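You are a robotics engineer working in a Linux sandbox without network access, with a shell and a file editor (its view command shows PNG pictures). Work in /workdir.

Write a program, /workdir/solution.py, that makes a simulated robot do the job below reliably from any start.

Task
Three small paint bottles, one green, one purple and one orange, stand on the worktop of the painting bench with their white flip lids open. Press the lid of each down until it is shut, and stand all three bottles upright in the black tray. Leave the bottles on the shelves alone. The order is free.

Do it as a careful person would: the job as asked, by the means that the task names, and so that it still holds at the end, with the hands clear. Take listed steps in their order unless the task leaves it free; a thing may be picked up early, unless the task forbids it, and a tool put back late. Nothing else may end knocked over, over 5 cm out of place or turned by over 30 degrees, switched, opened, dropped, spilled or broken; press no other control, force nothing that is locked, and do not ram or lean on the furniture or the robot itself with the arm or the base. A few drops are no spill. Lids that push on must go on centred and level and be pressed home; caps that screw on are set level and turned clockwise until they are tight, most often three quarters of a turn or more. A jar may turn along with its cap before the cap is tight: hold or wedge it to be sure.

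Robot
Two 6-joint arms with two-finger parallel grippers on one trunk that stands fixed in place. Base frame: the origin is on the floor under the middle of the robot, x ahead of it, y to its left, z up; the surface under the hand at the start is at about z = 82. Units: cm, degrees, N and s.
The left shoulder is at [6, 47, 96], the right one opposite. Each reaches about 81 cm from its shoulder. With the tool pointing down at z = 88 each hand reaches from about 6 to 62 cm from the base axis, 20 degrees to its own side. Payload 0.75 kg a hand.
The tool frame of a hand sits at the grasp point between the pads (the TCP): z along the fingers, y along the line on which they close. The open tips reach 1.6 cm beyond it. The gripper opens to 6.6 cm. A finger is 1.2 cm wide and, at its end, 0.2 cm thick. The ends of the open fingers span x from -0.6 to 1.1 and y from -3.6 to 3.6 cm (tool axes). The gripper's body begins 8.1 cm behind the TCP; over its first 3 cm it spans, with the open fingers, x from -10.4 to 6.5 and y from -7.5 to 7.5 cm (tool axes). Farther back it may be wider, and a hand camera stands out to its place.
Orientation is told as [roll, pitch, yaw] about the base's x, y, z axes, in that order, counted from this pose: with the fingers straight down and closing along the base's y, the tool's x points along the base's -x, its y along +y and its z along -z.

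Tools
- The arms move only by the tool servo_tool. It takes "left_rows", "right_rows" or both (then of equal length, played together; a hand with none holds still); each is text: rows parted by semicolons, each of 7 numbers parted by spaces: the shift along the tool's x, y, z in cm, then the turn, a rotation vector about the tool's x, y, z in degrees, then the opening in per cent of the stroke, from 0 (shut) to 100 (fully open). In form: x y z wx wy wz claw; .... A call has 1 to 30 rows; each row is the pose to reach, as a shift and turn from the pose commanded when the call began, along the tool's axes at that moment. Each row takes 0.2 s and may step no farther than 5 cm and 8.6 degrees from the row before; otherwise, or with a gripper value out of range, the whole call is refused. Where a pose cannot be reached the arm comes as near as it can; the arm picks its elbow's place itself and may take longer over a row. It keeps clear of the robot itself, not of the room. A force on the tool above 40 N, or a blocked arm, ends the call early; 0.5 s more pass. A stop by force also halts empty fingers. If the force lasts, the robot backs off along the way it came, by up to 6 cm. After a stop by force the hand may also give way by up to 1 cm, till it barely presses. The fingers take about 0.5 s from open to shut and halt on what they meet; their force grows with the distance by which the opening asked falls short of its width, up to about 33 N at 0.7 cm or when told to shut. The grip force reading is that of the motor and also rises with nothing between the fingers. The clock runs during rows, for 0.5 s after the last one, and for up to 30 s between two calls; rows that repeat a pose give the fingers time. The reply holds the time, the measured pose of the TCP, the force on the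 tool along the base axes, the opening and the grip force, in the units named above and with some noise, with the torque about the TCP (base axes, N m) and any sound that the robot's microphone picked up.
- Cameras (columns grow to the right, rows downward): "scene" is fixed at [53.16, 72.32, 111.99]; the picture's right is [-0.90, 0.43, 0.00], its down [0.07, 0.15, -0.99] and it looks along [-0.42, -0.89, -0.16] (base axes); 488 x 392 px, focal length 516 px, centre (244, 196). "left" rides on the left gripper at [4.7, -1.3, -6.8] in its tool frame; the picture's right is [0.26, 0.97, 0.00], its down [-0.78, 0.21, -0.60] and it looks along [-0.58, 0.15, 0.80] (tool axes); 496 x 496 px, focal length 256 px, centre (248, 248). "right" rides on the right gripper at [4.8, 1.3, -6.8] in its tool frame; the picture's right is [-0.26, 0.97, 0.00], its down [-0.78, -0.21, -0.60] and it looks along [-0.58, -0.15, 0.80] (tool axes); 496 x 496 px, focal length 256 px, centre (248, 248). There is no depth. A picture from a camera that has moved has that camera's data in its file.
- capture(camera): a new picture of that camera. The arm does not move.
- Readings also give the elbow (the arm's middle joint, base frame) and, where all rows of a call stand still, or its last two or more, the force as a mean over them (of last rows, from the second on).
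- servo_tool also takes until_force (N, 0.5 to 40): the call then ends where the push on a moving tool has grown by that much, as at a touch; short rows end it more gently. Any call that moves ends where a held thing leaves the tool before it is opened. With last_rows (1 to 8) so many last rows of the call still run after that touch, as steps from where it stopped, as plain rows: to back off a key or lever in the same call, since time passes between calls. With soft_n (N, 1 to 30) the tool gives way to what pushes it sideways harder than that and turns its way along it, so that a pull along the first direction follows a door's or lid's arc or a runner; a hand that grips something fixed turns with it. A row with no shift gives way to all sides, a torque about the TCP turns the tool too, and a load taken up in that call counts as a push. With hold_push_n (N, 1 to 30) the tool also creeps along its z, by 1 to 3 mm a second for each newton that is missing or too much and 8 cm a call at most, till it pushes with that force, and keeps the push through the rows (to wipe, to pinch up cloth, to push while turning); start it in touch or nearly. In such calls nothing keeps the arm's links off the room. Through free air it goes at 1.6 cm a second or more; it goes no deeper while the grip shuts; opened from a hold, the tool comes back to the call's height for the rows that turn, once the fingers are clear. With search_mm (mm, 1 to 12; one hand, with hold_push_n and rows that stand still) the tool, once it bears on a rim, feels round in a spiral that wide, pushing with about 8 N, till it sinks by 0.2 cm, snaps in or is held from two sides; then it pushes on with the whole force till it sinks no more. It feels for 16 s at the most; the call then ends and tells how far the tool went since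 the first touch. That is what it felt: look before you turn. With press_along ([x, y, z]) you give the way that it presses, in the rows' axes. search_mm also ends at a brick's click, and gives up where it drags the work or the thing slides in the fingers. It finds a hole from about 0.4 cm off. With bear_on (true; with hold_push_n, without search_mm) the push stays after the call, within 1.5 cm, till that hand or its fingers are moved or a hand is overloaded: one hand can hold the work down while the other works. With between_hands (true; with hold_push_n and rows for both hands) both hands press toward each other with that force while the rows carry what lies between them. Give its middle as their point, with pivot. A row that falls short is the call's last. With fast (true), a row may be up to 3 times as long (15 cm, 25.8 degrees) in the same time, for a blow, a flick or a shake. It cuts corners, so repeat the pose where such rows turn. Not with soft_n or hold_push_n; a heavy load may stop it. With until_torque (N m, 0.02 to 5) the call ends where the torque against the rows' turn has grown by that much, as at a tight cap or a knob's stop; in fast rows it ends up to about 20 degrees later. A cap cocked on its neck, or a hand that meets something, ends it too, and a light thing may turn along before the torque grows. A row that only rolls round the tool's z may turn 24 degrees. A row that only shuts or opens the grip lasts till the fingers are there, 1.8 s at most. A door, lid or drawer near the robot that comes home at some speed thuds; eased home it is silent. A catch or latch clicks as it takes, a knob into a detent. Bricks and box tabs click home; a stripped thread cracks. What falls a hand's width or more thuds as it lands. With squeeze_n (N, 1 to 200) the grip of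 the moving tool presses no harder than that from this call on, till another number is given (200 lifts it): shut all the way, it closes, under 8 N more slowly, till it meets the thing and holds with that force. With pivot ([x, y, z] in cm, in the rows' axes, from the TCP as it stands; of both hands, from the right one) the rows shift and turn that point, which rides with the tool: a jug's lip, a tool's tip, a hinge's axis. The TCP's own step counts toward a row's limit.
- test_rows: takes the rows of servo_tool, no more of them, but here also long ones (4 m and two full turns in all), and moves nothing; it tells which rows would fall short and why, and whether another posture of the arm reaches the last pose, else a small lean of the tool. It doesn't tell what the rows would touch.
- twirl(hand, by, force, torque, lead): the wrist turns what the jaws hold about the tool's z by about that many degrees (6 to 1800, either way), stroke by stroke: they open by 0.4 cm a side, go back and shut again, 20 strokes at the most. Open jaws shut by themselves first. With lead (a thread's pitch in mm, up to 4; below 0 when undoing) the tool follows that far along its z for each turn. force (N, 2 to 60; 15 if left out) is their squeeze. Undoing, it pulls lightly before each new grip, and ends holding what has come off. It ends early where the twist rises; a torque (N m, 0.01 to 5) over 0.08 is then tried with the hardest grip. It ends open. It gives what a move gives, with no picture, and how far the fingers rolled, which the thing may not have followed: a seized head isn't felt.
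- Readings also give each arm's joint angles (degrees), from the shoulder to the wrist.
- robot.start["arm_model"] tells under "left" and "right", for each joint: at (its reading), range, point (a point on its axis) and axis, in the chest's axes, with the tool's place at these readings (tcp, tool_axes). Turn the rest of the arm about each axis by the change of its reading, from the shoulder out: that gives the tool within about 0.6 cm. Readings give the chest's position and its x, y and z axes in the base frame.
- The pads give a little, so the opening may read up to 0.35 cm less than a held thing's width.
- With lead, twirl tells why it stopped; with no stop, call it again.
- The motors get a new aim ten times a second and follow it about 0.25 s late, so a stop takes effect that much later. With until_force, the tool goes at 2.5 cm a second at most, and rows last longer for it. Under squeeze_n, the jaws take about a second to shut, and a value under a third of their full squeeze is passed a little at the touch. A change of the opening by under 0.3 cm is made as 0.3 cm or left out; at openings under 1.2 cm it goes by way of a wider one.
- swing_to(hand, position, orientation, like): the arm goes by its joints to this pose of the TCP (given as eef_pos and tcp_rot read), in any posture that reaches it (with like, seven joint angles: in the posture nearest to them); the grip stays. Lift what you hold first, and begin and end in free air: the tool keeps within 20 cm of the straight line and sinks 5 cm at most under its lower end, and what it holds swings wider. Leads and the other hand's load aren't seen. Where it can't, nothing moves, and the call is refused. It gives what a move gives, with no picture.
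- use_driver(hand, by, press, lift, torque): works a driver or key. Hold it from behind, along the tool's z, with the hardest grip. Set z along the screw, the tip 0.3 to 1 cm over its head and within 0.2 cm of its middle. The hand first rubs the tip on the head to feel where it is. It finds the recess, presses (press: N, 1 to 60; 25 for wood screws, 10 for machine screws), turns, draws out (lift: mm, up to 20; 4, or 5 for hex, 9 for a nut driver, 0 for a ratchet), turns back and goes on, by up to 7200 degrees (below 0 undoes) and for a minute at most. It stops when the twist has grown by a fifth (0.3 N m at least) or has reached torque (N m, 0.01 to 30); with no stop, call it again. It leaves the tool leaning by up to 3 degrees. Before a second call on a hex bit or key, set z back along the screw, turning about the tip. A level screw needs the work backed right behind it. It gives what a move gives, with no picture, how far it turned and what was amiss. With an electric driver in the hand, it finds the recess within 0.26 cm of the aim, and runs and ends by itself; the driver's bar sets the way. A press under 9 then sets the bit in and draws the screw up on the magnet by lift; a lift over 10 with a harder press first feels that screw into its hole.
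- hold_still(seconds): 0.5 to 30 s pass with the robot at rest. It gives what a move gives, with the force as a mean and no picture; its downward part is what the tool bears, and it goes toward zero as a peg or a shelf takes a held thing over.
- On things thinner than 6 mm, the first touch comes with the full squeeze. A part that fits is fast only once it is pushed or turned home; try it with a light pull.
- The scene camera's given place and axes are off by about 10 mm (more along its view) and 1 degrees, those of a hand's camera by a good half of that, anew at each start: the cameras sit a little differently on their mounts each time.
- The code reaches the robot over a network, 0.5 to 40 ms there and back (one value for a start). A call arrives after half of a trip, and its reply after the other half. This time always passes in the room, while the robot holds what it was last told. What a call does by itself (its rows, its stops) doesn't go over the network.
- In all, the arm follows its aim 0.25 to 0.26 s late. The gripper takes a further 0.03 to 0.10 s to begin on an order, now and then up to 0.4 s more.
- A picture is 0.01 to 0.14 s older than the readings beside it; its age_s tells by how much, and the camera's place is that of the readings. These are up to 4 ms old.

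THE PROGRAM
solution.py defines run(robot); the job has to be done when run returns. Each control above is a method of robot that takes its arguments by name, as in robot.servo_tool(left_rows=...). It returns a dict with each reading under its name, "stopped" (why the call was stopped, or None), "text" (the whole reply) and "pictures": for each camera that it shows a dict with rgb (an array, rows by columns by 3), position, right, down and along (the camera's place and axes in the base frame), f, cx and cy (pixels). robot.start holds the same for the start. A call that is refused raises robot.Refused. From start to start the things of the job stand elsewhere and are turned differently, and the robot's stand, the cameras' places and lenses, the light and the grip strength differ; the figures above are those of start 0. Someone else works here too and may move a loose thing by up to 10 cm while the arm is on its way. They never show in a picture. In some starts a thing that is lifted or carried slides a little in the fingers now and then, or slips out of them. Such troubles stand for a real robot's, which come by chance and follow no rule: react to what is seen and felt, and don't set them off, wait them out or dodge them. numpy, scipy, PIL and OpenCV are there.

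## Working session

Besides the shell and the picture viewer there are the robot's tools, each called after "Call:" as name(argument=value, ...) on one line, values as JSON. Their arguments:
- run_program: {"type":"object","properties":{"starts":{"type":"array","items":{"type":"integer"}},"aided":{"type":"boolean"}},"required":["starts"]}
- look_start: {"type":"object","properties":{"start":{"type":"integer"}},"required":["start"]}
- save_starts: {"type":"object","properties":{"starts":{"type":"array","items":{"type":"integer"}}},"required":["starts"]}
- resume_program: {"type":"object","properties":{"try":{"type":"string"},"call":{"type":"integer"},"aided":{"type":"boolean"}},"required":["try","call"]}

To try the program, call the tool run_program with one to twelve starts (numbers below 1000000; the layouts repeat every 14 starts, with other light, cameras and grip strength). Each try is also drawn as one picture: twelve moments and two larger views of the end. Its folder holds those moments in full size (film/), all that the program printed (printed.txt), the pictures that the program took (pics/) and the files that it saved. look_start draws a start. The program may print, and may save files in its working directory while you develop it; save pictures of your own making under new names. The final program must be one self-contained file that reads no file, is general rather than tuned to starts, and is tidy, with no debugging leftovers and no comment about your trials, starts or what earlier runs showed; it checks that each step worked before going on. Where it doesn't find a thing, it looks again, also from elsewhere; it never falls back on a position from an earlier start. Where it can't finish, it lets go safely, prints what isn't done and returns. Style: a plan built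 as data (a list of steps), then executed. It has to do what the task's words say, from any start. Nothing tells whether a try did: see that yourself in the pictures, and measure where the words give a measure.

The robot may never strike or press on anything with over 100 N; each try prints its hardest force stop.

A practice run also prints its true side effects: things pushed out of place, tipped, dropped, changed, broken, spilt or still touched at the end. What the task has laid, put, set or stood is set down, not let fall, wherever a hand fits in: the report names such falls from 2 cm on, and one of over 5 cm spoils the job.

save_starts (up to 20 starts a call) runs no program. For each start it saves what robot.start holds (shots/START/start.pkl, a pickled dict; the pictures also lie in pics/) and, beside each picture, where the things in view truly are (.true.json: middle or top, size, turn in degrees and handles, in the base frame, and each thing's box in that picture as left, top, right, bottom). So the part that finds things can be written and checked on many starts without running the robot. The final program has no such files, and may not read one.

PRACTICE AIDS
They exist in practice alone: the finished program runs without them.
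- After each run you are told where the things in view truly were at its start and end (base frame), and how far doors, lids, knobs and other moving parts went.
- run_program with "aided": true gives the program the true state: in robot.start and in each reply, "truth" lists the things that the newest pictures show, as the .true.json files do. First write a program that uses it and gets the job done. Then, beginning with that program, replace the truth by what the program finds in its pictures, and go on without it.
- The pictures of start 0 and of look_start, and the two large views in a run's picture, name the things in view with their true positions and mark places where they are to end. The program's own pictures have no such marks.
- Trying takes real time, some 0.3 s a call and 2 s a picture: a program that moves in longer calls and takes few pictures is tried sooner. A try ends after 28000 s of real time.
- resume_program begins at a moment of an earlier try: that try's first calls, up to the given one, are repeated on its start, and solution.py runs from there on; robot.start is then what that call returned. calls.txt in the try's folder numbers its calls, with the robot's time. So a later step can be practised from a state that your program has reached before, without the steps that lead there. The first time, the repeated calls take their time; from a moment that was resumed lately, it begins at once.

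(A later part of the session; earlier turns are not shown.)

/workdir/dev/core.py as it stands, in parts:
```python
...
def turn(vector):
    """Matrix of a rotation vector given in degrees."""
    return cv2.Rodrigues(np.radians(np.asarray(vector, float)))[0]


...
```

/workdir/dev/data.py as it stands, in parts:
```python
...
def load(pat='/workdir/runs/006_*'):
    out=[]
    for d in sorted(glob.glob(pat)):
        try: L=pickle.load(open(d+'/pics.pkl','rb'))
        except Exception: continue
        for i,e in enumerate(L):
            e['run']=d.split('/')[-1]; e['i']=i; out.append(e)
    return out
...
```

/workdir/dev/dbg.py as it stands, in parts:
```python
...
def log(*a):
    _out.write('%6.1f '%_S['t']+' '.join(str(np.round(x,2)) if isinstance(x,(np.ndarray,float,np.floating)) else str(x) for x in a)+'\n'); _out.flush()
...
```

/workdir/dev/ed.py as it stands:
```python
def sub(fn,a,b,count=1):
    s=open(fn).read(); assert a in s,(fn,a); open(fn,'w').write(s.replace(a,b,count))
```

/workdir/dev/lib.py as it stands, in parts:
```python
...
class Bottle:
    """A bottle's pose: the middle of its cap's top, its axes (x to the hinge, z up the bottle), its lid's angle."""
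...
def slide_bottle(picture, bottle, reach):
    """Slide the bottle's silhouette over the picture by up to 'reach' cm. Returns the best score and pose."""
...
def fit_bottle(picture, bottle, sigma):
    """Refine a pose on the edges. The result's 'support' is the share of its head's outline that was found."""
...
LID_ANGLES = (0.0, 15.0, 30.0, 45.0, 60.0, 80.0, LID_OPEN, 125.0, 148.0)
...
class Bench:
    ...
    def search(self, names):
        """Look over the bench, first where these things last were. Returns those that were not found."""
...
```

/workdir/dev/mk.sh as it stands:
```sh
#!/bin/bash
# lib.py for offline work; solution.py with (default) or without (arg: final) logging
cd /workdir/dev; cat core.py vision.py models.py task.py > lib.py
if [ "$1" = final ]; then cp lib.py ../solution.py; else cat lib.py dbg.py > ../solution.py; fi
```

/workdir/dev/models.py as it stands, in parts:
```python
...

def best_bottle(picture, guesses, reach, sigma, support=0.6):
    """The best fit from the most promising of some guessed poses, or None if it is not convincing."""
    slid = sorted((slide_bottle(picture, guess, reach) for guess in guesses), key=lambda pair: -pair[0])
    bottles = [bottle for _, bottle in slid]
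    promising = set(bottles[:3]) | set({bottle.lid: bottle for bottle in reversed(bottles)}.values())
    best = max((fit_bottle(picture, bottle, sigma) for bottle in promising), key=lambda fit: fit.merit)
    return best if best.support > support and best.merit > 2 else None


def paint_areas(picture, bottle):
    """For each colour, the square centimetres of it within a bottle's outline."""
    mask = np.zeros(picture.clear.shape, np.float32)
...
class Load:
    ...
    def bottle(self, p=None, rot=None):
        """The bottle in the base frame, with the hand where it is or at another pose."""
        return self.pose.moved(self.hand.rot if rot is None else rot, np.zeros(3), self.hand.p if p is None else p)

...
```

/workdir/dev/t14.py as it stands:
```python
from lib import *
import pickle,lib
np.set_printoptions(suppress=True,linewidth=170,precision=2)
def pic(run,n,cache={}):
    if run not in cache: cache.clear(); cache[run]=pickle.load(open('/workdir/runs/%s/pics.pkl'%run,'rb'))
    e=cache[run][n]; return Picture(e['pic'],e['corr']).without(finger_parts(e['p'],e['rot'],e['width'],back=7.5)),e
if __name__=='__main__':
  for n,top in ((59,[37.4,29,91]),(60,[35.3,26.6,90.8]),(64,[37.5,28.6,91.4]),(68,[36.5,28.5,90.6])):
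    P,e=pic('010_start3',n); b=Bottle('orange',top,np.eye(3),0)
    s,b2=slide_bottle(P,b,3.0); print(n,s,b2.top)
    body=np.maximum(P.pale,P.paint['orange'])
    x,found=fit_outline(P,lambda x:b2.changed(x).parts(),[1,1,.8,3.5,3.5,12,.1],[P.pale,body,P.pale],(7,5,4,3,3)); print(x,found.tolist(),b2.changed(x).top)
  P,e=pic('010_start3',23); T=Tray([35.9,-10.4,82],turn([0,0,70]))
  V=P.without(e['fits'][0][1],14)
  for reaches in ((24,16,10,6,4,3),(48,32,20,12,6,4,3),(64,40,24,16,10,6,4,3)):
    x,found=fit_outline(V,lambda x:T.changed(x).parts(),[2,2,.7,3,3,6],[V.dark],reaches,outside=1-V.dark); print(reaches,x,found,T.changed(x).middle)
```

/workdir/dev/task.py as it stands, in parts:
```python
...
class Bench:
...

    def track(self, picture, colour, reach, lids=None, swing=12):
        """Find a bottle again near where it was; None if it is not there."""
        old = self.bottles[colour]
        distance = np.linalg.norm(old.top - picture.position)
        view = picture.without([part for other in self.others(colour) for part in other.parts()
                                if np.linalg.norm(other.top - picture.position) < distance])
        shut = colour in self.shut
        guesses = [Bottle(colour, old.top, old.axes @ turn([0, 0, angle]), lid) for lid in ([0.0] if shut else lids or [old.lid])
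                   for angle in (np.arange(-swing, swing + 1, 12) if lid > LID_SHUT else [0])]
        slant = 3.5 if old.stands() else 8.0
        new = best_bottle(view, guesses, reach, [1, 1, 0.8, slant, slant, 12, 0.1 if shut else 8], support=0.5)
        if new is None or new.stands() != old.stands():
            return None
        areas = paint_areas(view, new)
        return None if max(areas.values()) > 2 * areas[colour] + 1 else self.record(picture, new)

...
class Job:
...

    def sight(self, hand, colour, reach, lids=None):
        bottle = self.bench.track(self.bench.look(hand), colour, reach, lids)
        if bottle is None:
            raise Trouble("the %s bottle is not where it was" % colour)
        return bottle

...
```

View /workdir/view/a.png

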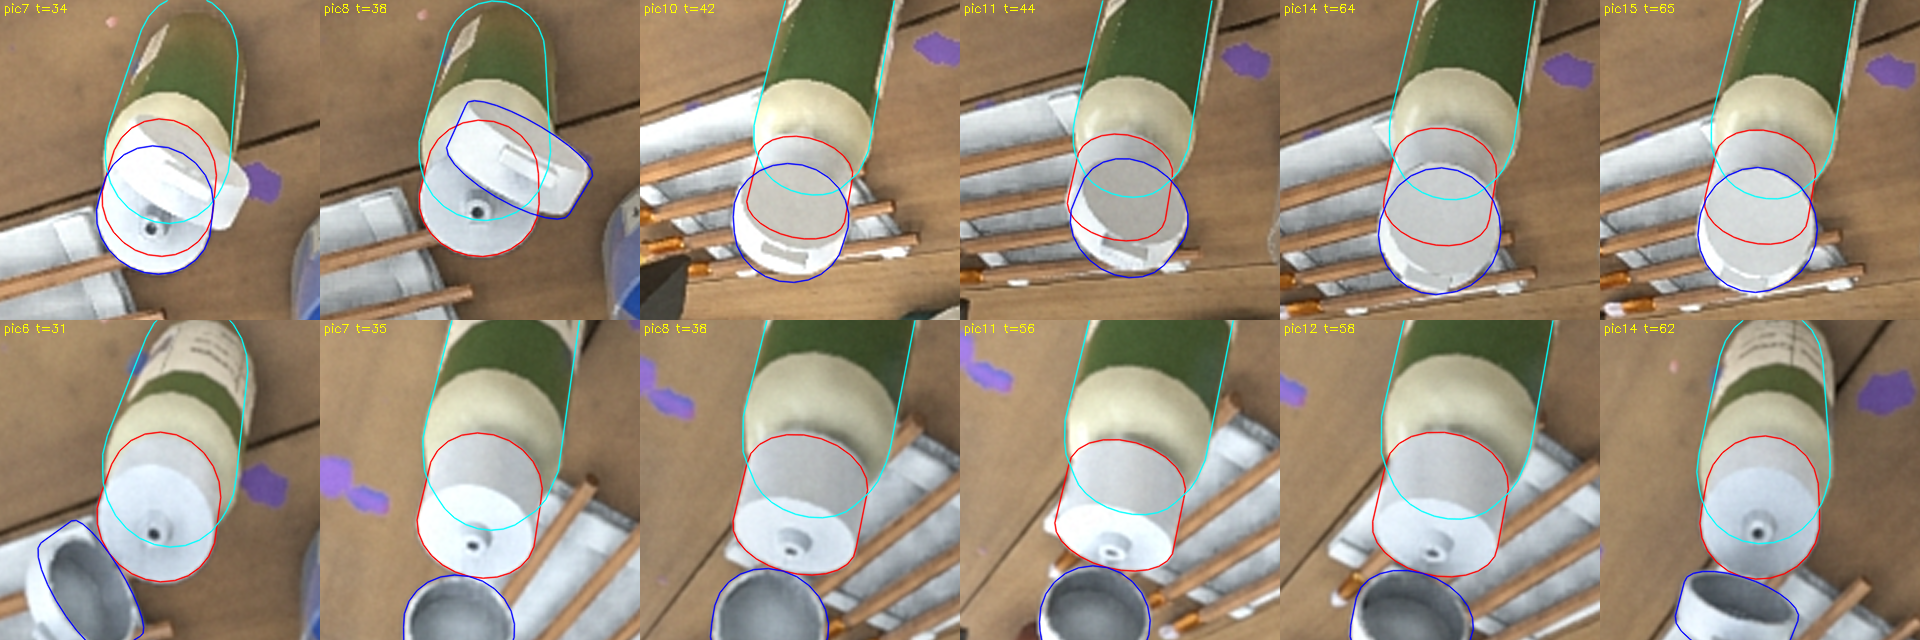

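```bash
cd /workdir/dev; cat > t15.py <<'EOF'
from t14 import *
import glob,re,sys
def cases(pattern):
    for d in sorted(glob.glob('/workdir/runs/'+pattern)):
        run=d.split('/')[-1]; last=''
        for l in open(d+'/log.txt'):
            if '>>' in l: last=l.split('>>')[1].split()[0]
            m=re.search(r'track  pic(\d+) (\w+) 3.0 -> <\w+ \[(.*?)\] h(\S+) lid(\S+) tilt0',l)
            if m and last in ('inspect','fold','press'):
                P,e=pic(run,int(m[1])); top=np.array(m[3].split(),float)
                lids=[t for t in e['truth'] or [] if t['name']=='flip lid' and np.hypot(*(np.array(t['pivot'][:2])-top[:2]))<4]
                if len(lids)==1 and (lids[0]['now']>1 or last=='inspect'): yield run,int(m[1]),last,P,m[2],top,float(m[4]),lids[0]['now']
out=[]
for run,n,last,P,c,top,h,true in cases('01[012]_*'):
    ang=np.arange(-180,181,12) if last=='inspect' else (-12,0,12)
    res=[]
    for lid in LID_ANGLES+(round(true),):
        G=[Bottle(c,top,turn([0,0,h+a]),lid) for a in (ang if lid>10 else [0])]
        b=max((slide_bottle(P,g,3.0) for g in G),key=lambda p:p[0])
        f=fit_bottle(P,b[1],[1,1,.8,3.5,3.5,12,8]); res.append((lid,f.lid,f.merit,f.support,b[0]))
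    out.append((run,n,last,true,np.array(res)))
pickle.dump(out,open('/tmp/lidfits.pkl','wb')); print(len(out))
EOF
time python t15.py; cat > t16.py <<'EOF'
import pickle,numpy as np
out=pickle.load(open('/tmp/lidfits.pkl','rb'))
rows=[]
for run,n,last,true,R in out:
    good=np.abs(R[:,1]-true)<13
    g=R[good,2].max() if good.any() else -9; b=R[~good,2].max(); k=np.where(~good)[0][R[~good,2].argmax()]
    rows.append((g-b,g,true))
    if g-b<0: print(run,n,last,'true',true,'good %.1f bad %.1f at %.0f'%(g,b,R[k,1]),'slide %.1f %.1f'%(R[-1,4],R[k,4]))
rows=np.array(rows); print(np.percentile(rows[:,0],[5,10,25,50,75]),np.percentile(rows[:,1],[5,25,50,75]))
for pen in (0,1,2,3,4):
    e1=e2=n2=0
    for run,n,last,true,R in out:
        def pick(prior,R): return R[(R[:,2]-pen*np.clip(np.abs(R[:,1]-prior)/25,0,1)).argmax(),1]
        e1+=abs(pick(true,R)-true)>13
        for off in (-45,-25,25,45):
            if 0<=true+off<=150: n2+=1; e2+=abs(pick(true+off,R[:-1])-true)>13
    print(pen,e1,len(out),e2,n2)
EOF
python t16.py
```

```text
279
010_start1 43 inspect true -0.0 good 5.0 bad 5.4 at 43 slide 6.6 6.8
010_start1 44 inspect true -0.0 good 7.7 bad 7.7 at 25 slide 7.7 7.2
010_start11 17 inspect true -0.0 good 6.8 bad 7.5 at 44 slide 9.1 9.1
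010_start11 29 inspect true -0.0 good 6.0 bad 6.7 at 31 slide 9.4 9.6
010_start11 42 inspect true -0.0 good 6.0 bad 6.3 at 124 slide 9.5 9.1
010_start12 44 inspect true -0.0 good 5.1 bad 6.2 at 128 slide 7.4 7.0
010_start12 45 inspect true -0.0 good 6.4 bad 7.5 at 54 slide 9.1 9.8
010_start13 21 inspect true -0.0 good 6.7 bad 7.1 at 44 slide 9.4 9.6
010_start13 23 fold true 100.0 good 3.3 bad 4.1 at 125 slide 8.4 8.5
010_start3 80 inspect true -0.0 good 5.3 bad 5.3 at 127 slide 8.2 7.5
010_start3 82 inspect true -0.0 good 7.8 bad 8.4 at 14 slide 10.3 10.2
010_start9 30 inspect true -0.0 good 4.9 bad 5.4 at 127 slide 9.0 7.6
010_start9 43 inspect true -0.0 good 6.4 bad 6.9 at 45 slide 8.3 8.3
011_start11 7 inspect true 100.0 good 1.0 bad 4.0 at 1 slide 9.8 7.6
011_start11 10 fold true 100.0 good 3.5 bad 3.5 at 84 slide 12.9 12.4
011_start11 24 fold true 150.0 good 10.5 bad 10.6 at 133 slide 10.4 10.3
011_start11 26 fold true 150.0 good 10.5 bad 10.8 at 134 slide 10.7 10.3
011_start11 28 fold true 150.0 good 10.6 bad 11.0 at 131 slide 10.9 10.5
011_start111 6 inspect true 100.0 good 5.2 bad 8.5 at 78 slide 10.9 9.8
011_start111 8 fold true 100.0 good 6.9 bad 8.1 at 150 slide 11.0 10.9
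011_start12 21 fold true 148.0 good 11.0 bad 11.0 at 134 slide 10.4 10.2
012_start11 7 inspect true 100.0 good 0.2 bad 4.9 at 11 slide 9.9 7.4
012_start111 8 fold true 100.0 good 10.9 bad 11.5 at 86 slide 12.9 12.8
012_start111 9 fold true 100.0 good 1.6 bad 2.2 at 147 slide 9.5 9.5
012_start111 11 fold true 75.5 good 9.4 bad 10.4 at 97 slide 9.2 9.3
[-0.48420503  0.02413131  0.92481251  2.69612558  5.66162031] [ 4.86633183  7.72882135  9.8096795  11.43641346]
0 25 279 68 970
1 10 279 111 970
2 3 279 148 970
3 3 279 193 970
4 2 279 237 970
real	2m5.205s
user	2m4.602s
sys	0m0.319s
```

```bash
cd /workdir/dev; cat > t16.py <<'EOF'
import pickle,numpy as np
out=pickle.load(open('/tmp/lidfits.pkl','rb'))
for w in (0,0.5,1,2,3):
  s=''
  for pen in (0,1,2,3,4):
    e1=e2=n2=0
    for run,n,last,true,R in out:
        def pick(prior,R): return R[(R[:,2]+w*R[:,4]-pen*np.clip(np.abs(R[:,1]-prior)/25,0,1)).argmax(),1]
        e1+=abs(pick(true,R)-true)>13
        for off in (-45,-25,25,45):
            if 0<=true+off<=150: n2+=1; e2+=abs(pick(true+off,R[:-1])-true)>13
    s+=' | pen%d %d %d'%(pen,e1,e2)
  print(w,s)
EOF
python t16.py
```

```text
0  | pen0 25 68 | pen1 10 111 | pen2 3 148 | pen3 3 193 | pen4 2 237
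0.5  | pen0 20 56 | pen1 9 97 | pen2 2 131 | pen3 2 180 | pen4 1 223
1  | pen0 17 52 | pen1 8 90 | pen2 3 116 | pen3 1 169 | pen4 0 208
2  | pen0 17 52 | pen1 9 85 | pen2 1 111 | pen3 0 152 | pen4 0 185
3  | pen0 18 56 | pen1 6 77 | pen2 1 109 | pen3 1 144 | pen4 0 176
```

```bash
cd /workdir/dev; cat > /tmp/p4.py <<'EOF'
import sys; sys.path.insert(0,'/workdir/dev')
from ed import sub
T='task.py'
sub('models.py','''def best_bottle(picture, guesses, reach, sigma, support=0.6):
    """The best fit from the most promising of some guessed poses, or None if it is not convincing."""
    slid = sorted((slide_bottle(picture, guess, reach) for guess in guesses), key=lambda pair: -pair[0])
    bottles = [bottle for _, bottle in slid]
    promising = set(bottles[:3]) | set({bottle.lid: bottle for bottle in reversed(bottles)}.values())
    best = max((fit_bottle(picture, bottle, sigma) for bottle in promising), key=lambda fit: fit.merit)
    return best if best.support > support and best.merit > 2 else None
''','''def best_bottle(picture, guesses, reach, sigma, support=0.6):
    """The best fit from the most promising of some guessed poses, or None if it is not convincing.

    The first guess has the lid where it is expected; a lid at another angle has to fit clearly better.
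    """
    slid = sorted((slide_bottle(picture, guess, reach) for guess in guesses), key=lambda pair: -pair[0])
    best_of_lid = {bottle.lid: (score, bottle) for score, bottle in reversed(slid)}
    fits = [(score, fit_bottle(picture, bottle, sigma)) for score, bottle in dict.fromkeys(slid[:3] + list(best_of_lid.values()))]
    _, best = max(fits, key=lambda pair: 2 * pair[0] + pair[1].merit - min(abs(pair[1].lid - guesses[0].lid) / 10, 2.5))
    return best if best.support > support and best.merit > 2 else None
''')
sub(T,'''    def track(self, picture, colour, reach, lids=None, swing=12):''','''    def track(self, picture, colour, reach, lids=(), swing=12):''')
sub(T,'''        guesses = [Bottle(colour, old.top, old.axes @ turn([0, 0, angle]), lid) for lid in ([0.0] if shut else lids or [old.lid])
''','''        lids = [0.0] if shut else [old.lid] + [lid for lid in lids if abs(lid - old.lid) > 8]
        guesses = [Bottle(colour, old.top, old.axes @ turn([0, 0, angle]), lid) for lid in lids
''')
sub(T,'def sight(self, hand, colour, reach, lids=None)','def sight(self, hand, colour, reach, lids=())')
EOF
python /tmp/p4.py; ./mk.sh; sed -n '/def inspect/,/^# ----/p' task.py
```

```text
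    def inspect(self, colour):
        """Look closely at a bottle, searching for it if need be."""
        for _ in range(4):
            waist = self.bottles[colour].waist()
            hand = self.take(self.nearest_hand(waist))
            hand.view(waist + 1.5 * UP, 17.0 if self.bottles[colour].stands() else 22.0, 28.0, next(self.swings[colour]))
            picture = self.look(hand)
            seen = self.note(picture)
            bottle = self.track(picture, colour, 3.0, LID_ANGLES, 180)
            if bottle and apart(bottle.waist(), waist) < 5:
                return bottle
            if colour not in seen and self.search([colour]):
                break
        raise Trouble("the %s bottle could not be made out" % colour)


# ---------------------------------------------------------------- planning the hands' poses
```

Call:
run_program(starts=[3,100,102,103,104,105,106], aided=true)

```text
start 3: the program ran to its end; ended at 356 s after 240 calls; force stops 0; side effects: none; picture: runs/013_start3/film.png
truly, at the start (base frame, cm): flip lid middle [43.1, 7.0, 92.4], turned to 100.0 degrees (shut 0.0, open 150.0); settled paint bottle middle [44.2, 8.6, 86.5], turned 145.0 degrees; block tray top [37.7, -12.5, 82.4], turned 67.0 degrees; flip lid middle [50.9, -33.1, 92.4], turned to 100.0 degrees (shut 0.0, open 150.0); settled paint bottle middle [49.2, -34.0, 86.5], turned -61.0 degrees; flip lid middle [36.0, 26.1, 92.4], turned to 100.0 degrees (shut 0.0, open 150.0); settled paint bottle middle [35.0, 27.7, 86.5], turned -148.0 degrees; soil block tray middle [37.7, -12.5, 83.2], turned 67.0 degrees; medium clay pot middle [59.5, -16.0, 87.3], turned 148.0 degrees; wide paint brush middle [53.8, 3.7, 83.1], turned 0.0 degrees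; wooden name board middle [57.5, 74.0, 82.4], turned -87.0 degrees; wide paint brush middle [56.5, 3.5, 83.1], turned 0.0 degrees; wide paint brush middle [59.2, 3.3, 83.1], turned 0.0 degrees; banded clay pot middle [61.0, -30.0, 87.3], turned -91.0 degrees; ceramic brush rest middle [58.0, 4.5, 82.3], turned -90.0 degrees; wide paint brush middle [61.9, 3.1, 83.1], turned 0.0 degrees
truly, at the end (base frame, cm): flip lid middle [36.1, -10.4, 92.0], turned to -0.0 degrees (shut 0.0, open 150.0); settled paint bottle middle [36.0, -10.4, 86.9], turned 131.0 degrees; block tray top [37.7, -12.5, 82.4], turned 67.0 degrees; flip lid middle [33.5, -16.1, 92.0], turned to -0.0 degrees (shut 0.0, open 150.0); settled paint bottle middle [33.5, -16.0, 86.9], turned -26.0 degrees; flip lid middle [40.1, -6.6, 92.0], turned to -0.0 degrees (shut 0.0, open 150.0); settled paint bottle middle [40.1, -6.6, 86.9], turned 173.0 degrees; river pebble middle [57.0, -41.9, 83.1], turned 104.0 degrees; copper plant tag middle [55.5, -52.0, 82.1], turned -84.0 degrees; red paint jar middle [57.0, 35.0, 84.6], turned -90.0 degrees; copper plant tag middle [55.5, -61.0, 82.1], turned -88.0 degrees; yellow paint jar middle [57.0, 27.5, 84.6], turned -90.0 degrees; banded clay pot middle [61.0, -30.0, 87.3], turned -91.0 degrees; tags and pebbles drawer middle [43.4, -45.3, 69.7], slid to 0.0 (shut 0.0, open 33.0); soil block tray middle [37.7, -12.5, 83.2], turned 67.0 degrees; blue paint jar middle [57.0, 20.0, 84.6], turned -90.0 degrees
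truly, parts that move: flip lid turns from 0 (shut) to 150 (open) degrees: 100 at the start, 100 to 100 on the way, 100 at the end; flip lid turns from 0 (shut) to 150 (open) degrees: 100 at the start, 100 to 100 on the way, 100 at the end; flip lid turns from 0 (shut) to 150 (open) degrees: 100 at the start, 100 to 100 on the way, 100 at the end; tags and pebbles drawer slides from 0 (shut) to 330 (open) mm: 0 at the start, 0 to 0 on the way, 0 at the end; dryer switch turns from 0 (shut) to 44 (open) degrees: -0 at the start, -0 to -0 on the way, -0 at the end; banding wheel speed dial turns from 0 (shut) to 140 (open) degrees: 0 at the start, 0 to 0 on the way, 0 at the end; markers drawer slides from 0 (shut) to 330 (open) mm: 0 at the start, 0 to 0 on the way, 0 at the end; flip lid turns from 0 (shut) to 150 (open) degrees: 100.2 at the start, 100.2 to 100.2 on the way, 100.2 at the end

start 100: the program ran to its end; ended at 325 s after 214 calls; force stops 0; side effects: none; picture: runs/013_start100/film.png
truly, at the start (base frame, cm): flip lid middle [44.5, 26.8, 92.4], turned to 100.0 degrees (shut 0.0, open 150.0); settled paint bottle middle [44.3, 24.9, 86.5], turned -7.0 degrees; block tray top [37.7, -4.1, 82.4], turned 96.0 degrees; flip lid middle [45.1, -39.8, 92.4], turned to 100.0 degrees (shut 0.0, open 150.0); settled paint bottle middle [43.8, -41.2, 86.5], turned -41.0 degrees; flip lid middle [35.9, 14.6, 92.4], turned to 100.0 degrees (shut 0.0, open 150.0); settled paint bottle middle [35.7, 12.7, 86.5], turned -6.0 degrees; soil block tray middle [37.7, -4.1, 83.2], turned 96.0 degrees; wide paint brush middle [53.8, 3.7, 83.1], turned 0.0 degrees; wide paint brush middle [56.5, 3.5, 83.1], turned 0.0 degrees; blue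 paint jar middle [57.0, 20.0, 84.6], turned -90.0 degrees; ceramic brush rest middle [58.0, 4.5, 82.3], turned -90.0 degrees; wide paint brush middle [59.2, 3.3, 83.1], turned 0.0 degrees; yellow paint jar middle [57.0, 27.5, 84.6], turned -90.0 degrees; medium clay pot middle [59.5, -16.0, 87.3], turned 148.0 degrees; markers drawer middle [43.4, 10.0, 69.7], slid to 0.0 (shut 0.0, open 33.0)
truly, at the end (base frame, cm): flip lid middle [37.2, 2.5, 92.0], turned to -0.0 degrees (shut 0.0, open 150.0); settled paint bottle middle [37.2, 2.5, 86.9], turned -38.0 degrees; flip lid middle [39.3, -9.8, 92.0], turned to -0.0 degrees (shut 0.0, open 150.0); settled paint bottle middle [39.3, -9.8, 86.9], turned 28.0 degrees; flip lid middle [38.4, -3.6, 92.0], turned to -0.0 degrees (shut 0.0, open 150.0); settled paint bottle middle [38.4, -3.6, 86.9], turned -19.0 degrees; river pebble middle [57.0, -41.9, 83.1], turned 104.0 degrees; copper plant tag middle [55.5, -52.0, 82.1], turned -84.0 degrees; copper plant tag middle [55.5, -61.0, 82.1], turned -88.0 degrees; banded clay pot middle [61.0, -30.0, 87.3], turned -91.0 degrees; yellow paint jar middle [57.0, 27.5, 84.6], turned -90.0 degrees; tags and pebbles drawer middle [43.4, -45.3, 69.7], slid to 0.0 (shut 0.0, open 33.0); blue paint jar middle [57.0, 20.0, 84.6], turned -90.0 degrees
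truly, parts that move: flip lid turns from 0 (shut) to 150 (open) degrees: 100 at the start, 100 to 100 on the way, 100 at the end; flip lid turns from 0 (shut) to 150 (open) degrees: 100 at the start, 100 to 100 on the way, 100 at the end; flip lid turns from 0 (shut) to 150 (open) degrees: 100 at the start, 100 to 100 on the way, 100 at the end; markers drawer slides from 0 (shut) to 330 (open) mm: 0 at the start, 0 to 0 on the way, 0 at the end; tags and pebbles drawer slides from 0 (shut) to 330 (open) mm: 0 at the start, 0 to 0 on the way, 0 at the end; flip lid turns from 0 (shut) to 150 (open) degrees: 72.2 at the start, 72.1 to 72.2 on the way, 72.1 at the end; flip lid turns from 0 (shut) to 150 (open) degrees: 72.1 at the start, 72.1 to 72.1 on the way, 72.1 at the end; flip lid turns from 0 (shut) to 150 (open) degrees: 72.5 at the start, 72.5 to 72.5 on the way, 72.5 at the end

start 102: the program ran to its end; ended at 403 s after 254 calls; force stops 0; side effects: none; picture: runs/013_start102/film.png
truly, at the start (base frame, cm): flip lid middle [42.8, 7.9, 92.4], turned to 100.0 degrees (shut 0.0, open 150.0); settled paint bottle middle [43.3, 6.0, 86.5], turned 16.0 degrees; block tray top [35.8, -14.9, 82.4], turned -117.0 degrees; flip lid middle [50.1, -41.9, 92.4], turned to 100.0 degrees (shut 0.0, open 150.0); settled paint bottle middle [49.9, -40.0, 86.5], turned -173.0 degrees; flip lid middle [37.4, 15.4, 92.4], turned to 100.0 degrees (shut 0.0, open 150.0); settled paint bottle middle [36.9, 13.5, 86.5], turned -14.0 degrees; soil block tray middle [35.8, -14.9, 83.2], turned -117.0 degrees; wide paint brush middle [53.8, -1.3, 83.1], turned 0.0 degrees; blue paint jar middle [57.0, 15.0, 84.6], turned -90.0 degrees;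 wide paint brush middle [56.5, -1.5, 83.1], turned 0.0 degrees; ceramic brush rest middle [58.0, -0.5, 82.3], turned -90.0 degrees; yellow paint jar middle [57.0, 22.5, 84.6], turned -90.0 degrees; wide paint brush middle [59.2, -1.7, 83.1], turned 0.0 degrees; markers drawer middle [43.4, 5.0, 69.7], slid to 0.0 (shut 0.0, open 33.0); wide paint brush middle [61.9, -1.9, 83.1], turned 0.0 degrees
truly, at the end (base frame, cm): flip lid middle [34.7, -12.9, 92.0], turned to -0.0 degrees (shut 0.0, open 150.0); settled paint bottle middle [34.7, -12.8, 86.9], turned 38.0 degrees; block tray top [35.5, -15.6, 82.4], turned -118.0 degrees; flip lid middle [32.7, -21.0, 92.0], turned to -0.0 degrees (shut 0.0, open 150.0); settled paint bottle middle [32.8, -21.1, 86.9], turned -138.0 degrees; flip lid middle [41.4, -10.4, 92.0], turned to -0.0 degrees (shut 0.0, open 150.0); settled paint bottle middle [41.4, -10.4, 86.9], turned 29.0 degrees; river pebble middle [57.0, -46.9, 83.1], turned 104.0 degrees; copper plant tag middle [55.5, -57.0, 82.1], turned -84.0 degrees; banded clay pot middle [61.0, -35.0, 87.3], turned -91.0 degrees; red paint jar middle [57.0, 30.0, 84.6], turned -90.0 degrees; soil block tray middle [35.5, -15.6, 83.2], turned -118.0 degrees; tags and pebbles drawer middle [43.4, -50.3, 69.7], slid to 0.0 (shut 0.0, open 33.0); copper plant tag middle [55.5, -66.0, 82.1], turned -88.0 degrees; yellow paint jar middle [57.0, 22.5, 84.6], turned -90.0 degrees; medium clay pot middle [59.5, -21.0, 87.3], turned 148.0 degrees
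truly, parts that move: flip lid turns from 0 (shut) to 150 (open) degrees: 100 at the start, 99.7 to 100 on the way, 99.7 at the end; flip lid turns from 0 (shut) to 150 (open) degrees: 100 at the start, -0 to 100 on the way, -0 at the end; flip lid turns from 0 (shut) to 150 (open) degrees: 100 at the start, 100 to 100 on the way, 100 at the end; markers drawer slides from 0 (shut) to 330 (open) mm: 0 at the start, 0 to 0 on the way, 0 at the end; tags and pebbles drawer slides from 0 (shut) to 330 (open) mm: 0 at the start, 0 to 0 on the way, 0 at the end; brushes drawer slides from 0 (shut) to 330 (open) mm: 0 at the start, 0 to 0 on the way, 0 at the end; dryer switch turns from 0 (shut) to 44 (open) degrees: -0 at the start, -0 to -0 on the way, -0 at the end; banding wheel speed dial turns from 0 (shut) to 140 (open) degrees: 0 at the start, 0 to 0 on the way, 0 at the end
put_in_tray: no spot for the orange bottle can be reached

start 103: the program ran to its end; ended at 332 s after 218 calls; force stops 0; side effects: none; picture: runs/013_start103/film.png
truly, at the start (base frame, cm): flip lid middle [46.4, 36.2, 92.4], turned to 100.0 degrees (shut 0.0, open 150.0); settled paint bottle middle [46.8, 34.3, 86.5], turned 11.0 degrees; block tray top [36.0, -5.4, 82.4], turned 58.0 degrees; flip lid middle [29.3, -25.0, 92.4], turned to 100.0 degrees (shut 0.0, open 150.0); settled paint bottle middle [31.0, -24.1, 86.5], turned 118.0 degrees; flip lid middle [46.1, 21.1, 92.4], turned to 100.0 degrees (shut 0.0, open 150.0); settled paint bottle middle [44.9, 22.6, 86.5], turned -140.0 degrees; soil block tray middle [36.0, -5.4, 83.2], turned 58.0 degrees; wide paint brush middle [53.8, 8.7, 83.1], turned 0.0 degrees; medium clay pot middle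 [59.5, -11.0, 87.3], turned 148.0 degrees; wide paint brush middle [56.5, 8.5, 83.1], turned 0.0 degrees; ceramic brush rest middle [58.0, 9.5, 82.3], turned -90.0 degrees; wide paint brush middle [59.2, 8.3, 83.1], turned 0.0 degrees; wide paint brush middle [61.9, 8.1, 83.1], turned 0.0 degrees; markers drawer middle [43.4, 15.0, 69.7], slid to 0.0 (shut 0.0, open 33.0); banded clay pot middle [61.0, -25.0, 87.3], turned -91.0 degrees
truly, at the end (base frame, cm): flip lid middle [39.4, 0.0, 92.0], turned to -0.0 degrees (shut 0.0, open 150.0); settled paint bottle middle [39.4, 0.0, 86.9], turned -27.0 degrees; block tray top [36.0, -5.4, 82.4], turned 58.0 degrees; flip lid middle [32.4, -9.8, 92.0], turned to -0.0 degrees (shut 0.0, open 150.0); settled paint bottle middle [32.3, -9.8, 86.9], turned 126.0 degrees; flip lid middle [34.0, -2.8, 92.0], turned to 0.1 degrees (shut 0.0, open 150.0); settled paint bottle middle [34.0, -2.8, 86.9], turned -167.0 degrees; copper plant tag middle [55.5, -47.0, 82.1], turned -84.0 degrees; red paint jar middle [57.0, 40.0, 84.6], turned -90.0 degrees; river pebble middle [57.0, -36.9, 83.1], turned 104.0 degrees; copper plant tag middle [55.5, -56.0, 82.1], turned -88.0 degrees; yellow paint jar middle [57.0, 32.5, 84.6], turned -90.0 degrees; blue paint jar middle [57.0, 25.0, 84.6], turned -90.0 degrees; tags and pebbles drawer middle [43.4, -40.3, 69.7], slid to 0.0 (shut 0.0, open 33.0); banded clay pot middle [61.0, -25.0, 87.3], turned -91.0 degrees; painted pebble middle [57.1, -68.1, 83.1], turned 131.0 degrees
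truly, parts that move: flip lid turns from 0 (shut) to 150 (open) degrees: 100 at the start, 100 to 100 on the way, 100 at the end; flip lid turns from 0 (shut) to 150 (open) degrees: 100 at the start, 100 to 100 on the way, 100 at the end; flip lid turns from 0 (shut) to 150 (open) degrees: 100 at the start, 100 to 100 on the way, 100 at the end; markers drawer slides from 0 (shut) to 330 (open) mm: 0 at the start, 0 to 0 on the way, 0 at the end; tags and pebbles drawer slides from 0 (shut) to 330 (open) mm: 0 at the start, 0 to 0 on the way, 0 at the end; flip lid turns from 0 (shut) to 150 (open) degrees: 100.4 at the start, 100.4 to 100.4 on the way, 100.4 at the end; flip lid turns from 0 (shut) to 150 (open) degrees: 72.9 at the start, 72.6 to 72.9 on the way, 72.6 at the end; flip lid turns from 0 (shut) to 150 (open) degrees: 72.6 at the start, -0 to 72.6 on the way, -0 at the end

start 104: the program ran to its end; ended at 396 s after 253 calls; force stops 0; side effects: none; picture: runs/013_start104/film.png
truly, at the start (base frame, cm): flip lid middle [36.4, 24.4, 92.4], turned to 100.0 degrees (shut 0.0, open 150.0); settled paint bottle middle [36.4, 26.3, 86.5], turned 179.0 degrees; block tray top [37.5, -12.1, 82.4], turned 85.0 degrees; flip lid middle [45.4, -40.1, 92.4], turned to 100.0 degrees (shut 0.0, open 150.0); settled paint bottle middle [47.3, -39.8, 86.5], turned 100.0 degrees; flip lid middle [31.1, 5.3, 92.4], turned to 100.0 degrees (shut 0.0, open 150.0); settled paint bottle middle [29.4, 4.5, 86.5], turned -64.0 degrees; soil block tray middle [37.5, -12.1, 83.2], turned 85.0 degrees; medium clay pot middle [59.5, -16.0, 87.3], turned 148.0 degrees; wide paint brush middle [53.8, 3.7, 83.1], turned 0.0 degrees; banded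 clay pot middle [61.0, -30.0, 87.3], turned -91.0 degrees; blue paint jar middle [57.0, 20.0, 84.6], turned -90.0 degrees; wide paint brush middle [56.5, 3.5, 83.1], turned 0.0 degrees; ceramic brush rest middle [58.0, 4.5, 82.3], turned -90.0 degrees; wide paint brush middle [59.2, 3.3, 83.1], turned 0.0 degrees; yellow paint jar middle [57.0, 27.5, 84.6], turned -90.0 degrees
truly, at the end (base frame, cm): flip lid middle [38.5, -5.8, 92.0], turned to -0.0 degrees (shut 0.0, open 150.0); settled paint bottle middle [38.5, -5.8, 86.9], turned 161.0 degrees; block tray top [37.5, -12.1, 82.4], turned 85.0 degrees; flip lid middle [37.0, -18.3, 92.0], turned to -0.0 degrees (shut 0.0, open 150.0); settled paint bottle middle [36.9, -18.3, 86.9], turned 156.0 degrees; flip lid middle [37.0, -12.6, 92.0], turned to -0.0 degrees (shut 0.0, open 150.0); settled paint bottle middle [37.0, -12.6, 86.9], turned -84.0 degrees; river pebble middle [57.0, -41.9, 83.1], turned 104.0 degrees; copper plant tag middle [55.5, -52.0, 82.1], turned -84.0 degrees; red paint jar middle [57.0, 35.0, 84.6], turned -90.0 degrees; copper plant tag middle [55.5, -61.0, 82.1], turned -88.0 degrees; banded clay pot middle [61.0, -30.0, 87.3], turned -91.0 degrees; yellow paint jar middle [57.0, 27.5, 84.6], turned -90.0 degrees; tags and pebbles drawer middle [43.4, -45.3, 69.7], slid to 0.0 (shut 0.0, open 33.0); soil block tray middle [37.5, -12.1, 83.2], turned 85.0 degrees; blue paint jar middle [57.0, 20.0, 84.6], turned -90.0 degrees
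truly, parts that move: flip lid turns from 0 (shut) to 150 (open) degrees: 100 at the start, 100 to 100 on the way, 100 at the end; flip lid turns from 0 (shut) to 150 (open) degrees: 100 at the start, 100 to 100 on the way, 100 at the end; flip lid turns from 0 (shut) to 150 (open) degrees: 100 at the start, 100 to 100 on the way, 100 at the end; tags and pebbles drawer slides from 0 (shut) to 330 (open) mm: 0 at the start, 0 to 0 on the way, 0 at the end; markers drawer slides from 0 (shut) to 330 (open) mm: 0 at the start, 0 to 0 on the way, 0 at the end; flip lid turns from 0 (shut) to 150 (open) degrees: 99.9 at the start, 71.6 to 99.9 on the way, 71.6 at the end; flip lid turns from 0 (shut) to 150 (open) degrees: 72.1 at the start, 72.1 to 72.1 on the way, 72.1 at the end; flip lid turns from 0 (shut) to 150 (open) degrees: 42.4 at the start, 42.2 to 42.4 on the way, 42.2 at the end
shut_lid: the purple bottle's lid is not shut

start 105: the program ran to its end; ended at 320 s after 203 calls; force stops 0; side effects: none; picture: runs/013_start105/film.png
truly, at the start (base frame, cm): flip lid middle [38.3, 27.8, 92.4], turned to 100.0 degrees (shut 0.0, open 150.0); settled paint bottle middle [39.8, 29.0, 86.5], turned 129.0 degrees; block tray top [31.5, 0.5, 82.4], turned -118.0 degrees; flip lid middle [36.4, -20.0, 92.4], turned to 100.0 degrees (shut 0.0, open 150.0); settled paint bottle middle [38.2, -19.3, 86.5], turned 112.0 degrees; flip lid middle [28.4, 24.9, 92.4], turned to 100.0 degrees (shut 0.0, open 150.0); settled paint bottle middle [30.3, 25.2, 86.5], turned 98.0 degrees; soil block tray middle [31.5, 0.5, 83.2], turned -118.0 degrees; wide paint brush middle [48.8, 8.7, 83.1], turned 0.0 degrees; medium clay pot middle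 [54.5, -11.0, 87.3], turned 148.0 degrees; wide paint brush middle [51.5, 8.5, 83.1], turned 0.0 degrees; wide paint brush middle [54.2, 8.3, 83.1], turned 0.0 degrees; ceramic brush rest middle [53.0, 9.5, 82.3], turned -90.0 degrees; wide paint brush middle [56.9, 8.1, 83.1], turned 0.0 degrees; blue paint jar middle [52.0, 25.0, 84.6], turned -90.0 degrees; banded clay pot middle [56.0, -25.0, 87.3], turned -91.0 degrees
truly, at the end (base frame, cm): flip lid middle [32.9, 5.6, 92.0], turned to -0.0 degrees (shut 0.0, open 150.0); settled paint bottle middle [32.9, 5.6, 86.9], turned 102.0 degrees; flip lid middle [27.4, -4.5, 92.0], turned to -0.0 degrees (shut 0.0, open 150.0); settled paint bottle middle [27.4, -4.6, 86.9], turned 133.0 degrees; flip lid middle [32.2, -1.1, 92.0], turned to -0.0 degrees (shut 0.0, open 150.0); settled paint bottle middle [32.2, -1.1, 86.9], turned 31.0 degrees; red paint jar middle [52.0, 40.0, 84.6], turned -90.0 degrees; copper plant tag middle [50.5, -47.0, 82.1], turned -84.0 degrees; river pebble middle [52.0, -36.9, 83.1], turned 104.0 degrees; copper plant tag middle [50.5, -56.0, 82.1], turned -88.0 degrees; blue paint jar middle [52.0, 25.0, 84.6], turned -90.0 degrees; banded clay pot middle [56.0, -25.0, 87.3], turned -91.0 degrees; painted pebble middle [52.1, -68.1, 83.1], turned 131.0 degrees
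truly, parts that move: flip lid turns from 0 (shut) to 150 (open) degrees: 100 at the start, 100 to 100 on the way, 100 at the end; flip lid turns from 0 (shut) to 150 (open) degrees: 100 at the start, 100 to 100 on the way, 100 at the end; flip lid turns from 0 (shut) to 150 (open) degrees: 100 at the start, 99.9 to 100 on the way, 99.9 at the end; dryer switch turns from 0 (shut) to 44 (open) degrees: -0 at the start, -0 to -0 on the way, -0 at the end; flip lid turns from 0 (shut) to 150 (open) degrees: 100.2 at the start, 100.2 to 100.2 on the way, 100.2 at the end; flip lid turns from 0 (shut) to 150 (open) degrees: 69.5 at the start, 69.5 to 69.5 on the way, 69.5 at the end; flip lid turns from 0 (shut) to 150 (open) degrees: 68.6 at the start, 68.6 to 68.6 on the way, 68.6 at the end; flip lid turns from 0 (shut) to 150 (open) degrees: 68.6 at the start, 68.6 to 68.6 on the way, 68.6 at the end

start 106: the program ran to its end; ended at 595 s after 355 calls; force stops 0; side effects: none; picture: runs/013_start106/film.png
truly, at the start (base frame, cm): flip lid middle [41.4, 17.3, 92.4], turned to 100.0 degrees (shut 0.0, open 150.0); settled paint bottle middle [40.8, 15.5, 86.5], turned -18.0 degrees; block tray top [35.4, -3.0, 82.4], turned 137.0 degrees; flip lid middle [43.0, -23.1, 92.4], turned to 100.0 degrees (shut 0.0, open 150.0); settled paint bottle middle [44.3, -24.5, 86.5], turned 43.0 degrees; flip lid middle [34.7, 29.6, 92.4], turned to 100.0 degrees (shut 0.0, open 150.0); settled paint bottle middle [36.2, 28.4, 86.5], turned 50.0 degrees; soil block tray middle [35.4, -3.0, 83.2], turned 137.0 degrees; blue paint jar middle [57.0, 20.0, 84.6], turned -90.0 degrees; wide paint brush middle [53.8, 3.7, 83.1], turned 0.0 degrees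; yellow paint jar middle [57.0, 27.5, 84.6], turned -90.0 degrees; wide paint brush middle [56.5, 3.5, 83.1], turned 0.0 degrees; ceramic brush rest middle [58.0, 4.5, 82.3], turned -90.0 degrees; wide paint brush middle [59.2, 3.3, 83.1], turned 0.0 degrees; markers drawer middle [43.4, 10.0, 69.7], slid to 0.0 (shut 0.0, open 33.0); red paint jar middle [57.0, 35.0, 84.6], turned -90.0 degrees
truly, at the end (base frame, cm): flip lid middle [30.1, -6.2, 92.0], turned to -0.0 degrees (shut 0.0, open 150.0); settled paint bottle middle [30.1, -6.2, 86.9], turned -53.0 degrees; block tray top [34.7, -3.8, 82.4], turned 134.0 degrees; flip lid middle [28.8, 1.5, 92.0], turned to -0.0 degrees (shut 0.0, open 150.0); settled paint bottle middle [28.8, 1.5, 86.9], turned 9.0 degrees; flip lid middle [37.1, -2.3, 92.0], turned to -0.0 degrees (shut 0.0, open 150.0); settled paint bottle middle [37.1, -2.3, 86.9], turned 108.0 degrees; copper plant tag middle [55.5, -52.0, 82.1], turned -84.0 degrees; river pebble middle [57.0, -41.9, 83.1], turned 104.0 degrees; red paint jar middle [57.0, 35.0, 84.6], turned -90.0 degrees; copper plant tag middle [55.5, -61.0, 82.1], turned -88.0 degrees; banded clay pot middle [61.0, -30.0, 87.3], turned -91.0 degrees; yellow paint jar middle [57.0, 27.5, 84.6], turned -90.0 degrees; tags and pebbles drawer middle [43.4, -45.3, 69.7], slid to 0.0 (shut 0.0, open 33.0)
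truly, parts that move: flip lid turns from 0 (shut) to 150 (open) degrees: 100 at the start, 100 to 100 on the way, 100 at the end; flip lid turns from 0 (shut) to 150 (open) degrees: 100 at the start, 100 to 100 on the way, 100 at the end; flip lid turns from 0 (shut) to 150 (open) degrees: 100 at the start, 100 to 100 on the way, 100 at the end; markers drawer slides from 0 (shut) to 330 (open) mm: 0 at the start, 0 to 0 on the way, 0 at the end; tags and pebbles drawer slides from 0 (shut) to 330 (open) mm: 0 at the start, 0 to 0 on the way, 0 at the end; dryer switch turns from 0 (shut) to 44 (open) degrees: -0 at the start, -0 to -0 on the way, -0 at the end; flip lid turns from 0 (shut) to 150 (open) degrees: 99.9 at the start, 99.9 to 99.9 on the way, 99.9 at the end; flip lid turns from 0 (shut) to 150 (open) degrees: 71.1 at the start, 71.1 to 71.1 on the way, 71.1 at the end
put_in_tray: the orange bottle is not where it was
put_in_tray: the orange bottle is not where it was
put_in_tray: there is no way to carry the orange bottle
put_in_tray: the spot in the tray is not free
```

```bash
cd /workdir/dev; ls -la . runs | head -100; wc -l core.py vision.py models.py task.py dbg.py; cat mk.sh
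```

```text
.:
total 312
drwxr-xr-x 3 agent agent  4096 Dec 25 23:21 .
drwxr-xr-x 8 agent agent  4096 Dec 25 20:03 ..
-rw-r--r-- 1 agent agent 10154 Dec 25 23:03 core.py
-rw-r--r-- 1 agent agent  1292 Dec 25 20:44 data.py
-rw-r--r-- 1 agent agent  4035 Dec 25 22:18 dbg.py
-rw-r--r-- 1 agent agent  1071 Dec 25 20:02 e1.py
-rw-r--r-- 1 agent agent   919 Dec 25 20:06 e2.py
-rw-r--r-- 1 agent agent   851 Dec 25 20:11 e3.py
-rw-r--r-- 1 agent agent  2171 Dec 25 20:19 e4.py
-rw-r--r-- 1 agent agent  2603 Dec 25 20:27 e5.py
-rw-r--r-- 1 agent agent   111 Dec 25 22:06 ed.py
-rw-r--r-- 1 agent agent  2279 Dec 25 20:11 explib.py
-rw-r--r-- 1 agent agent  1351 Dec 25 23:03 folds.py
-rw-r--r-- 1 agent agent  1124 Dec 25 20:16 kin.py
-rw-r--r-- 1 agent agent 18691 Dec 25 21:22 layouts.pkl
-rw-r--r-- 1 agent agent 74234 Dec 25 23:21 lib.py
-rwxr-xr-x 1 agent agent   260 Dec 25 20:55 mk.sh
-rw-r--r-- 1 agent agent 14796 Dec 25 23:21 models.py
-rw-r--r-- 1 agent agent   980 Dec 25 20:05 mosaic.py
drwxr-xr-x 2 agent agent  4096 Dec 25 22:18 old
-rw-r--r-- 1 agent agent  1024 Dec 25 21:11 show.py
-rw-r--r-- 1 agent agent   339 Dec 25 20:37 t1.py
-rw-r--r-- 1 agent agent  1019 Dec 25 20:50 t10.py
-rw-r--r-- 1 agent agent  1477 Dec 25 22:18 t11.py
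-rw-r--r-- 1 agent agent   592 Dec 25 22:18 t12.py
-rw-r--r-- 1 agent agent  1043 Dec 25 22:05 t13.py
-rw-r--r-- 1 agent agent  1121 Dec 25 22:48 t14.py
-rw-r--r-- 1 agent agent  1279 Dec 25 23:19 t15.py
-rw-r--r-- 1 agent agent   488 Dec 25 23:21 t16.py
-rw-r--r-- 1 agent agent   641 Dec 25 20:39 t2.py
-rw-r--r-- 1 agent agent   592 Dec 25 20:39 t3.py
-rw-r--r-- 1 agent agent  1582 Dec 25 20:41 t4.py
-rw-r--r-- 1 agent agent  1636 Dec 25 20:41 t5.py
-rw-r--r-- 1 agent agent  1271 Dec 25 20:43 t6.py
-rw-r--r-- 1 agent agent  1322 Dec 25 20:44 t7.py
-rw-r--r-- 1 agent agent  1190 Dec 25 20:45 t8.py
-rw-r--r-- 1 agent agent  1541 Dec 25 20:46 t9.py
-rw-r--r-- 1 agent agent 40106 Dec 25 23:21 task.py
-rw-r--r-- 1 agent agent  9178 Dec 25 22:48 vision.py
-rw-r--r-- 1 agent agent   125 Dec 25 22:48 x1.py
  236 core.py
  164 vision.py
  276 models.py
  791 task.py
   69 dbg.py
 1536 total
#!/bin/bash
# lib.py for offline work; solution.py with (default) or without (arg: final) logging
cd /workdir/dev; cat core.py vision.py models.py task.py > lib.py
if [ "$1" = final ]; then cp lib.py ../solution.py; else cat lib.py dbg.py > ../solution.py; fils: cannot access 'runs': No such file or directory
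```

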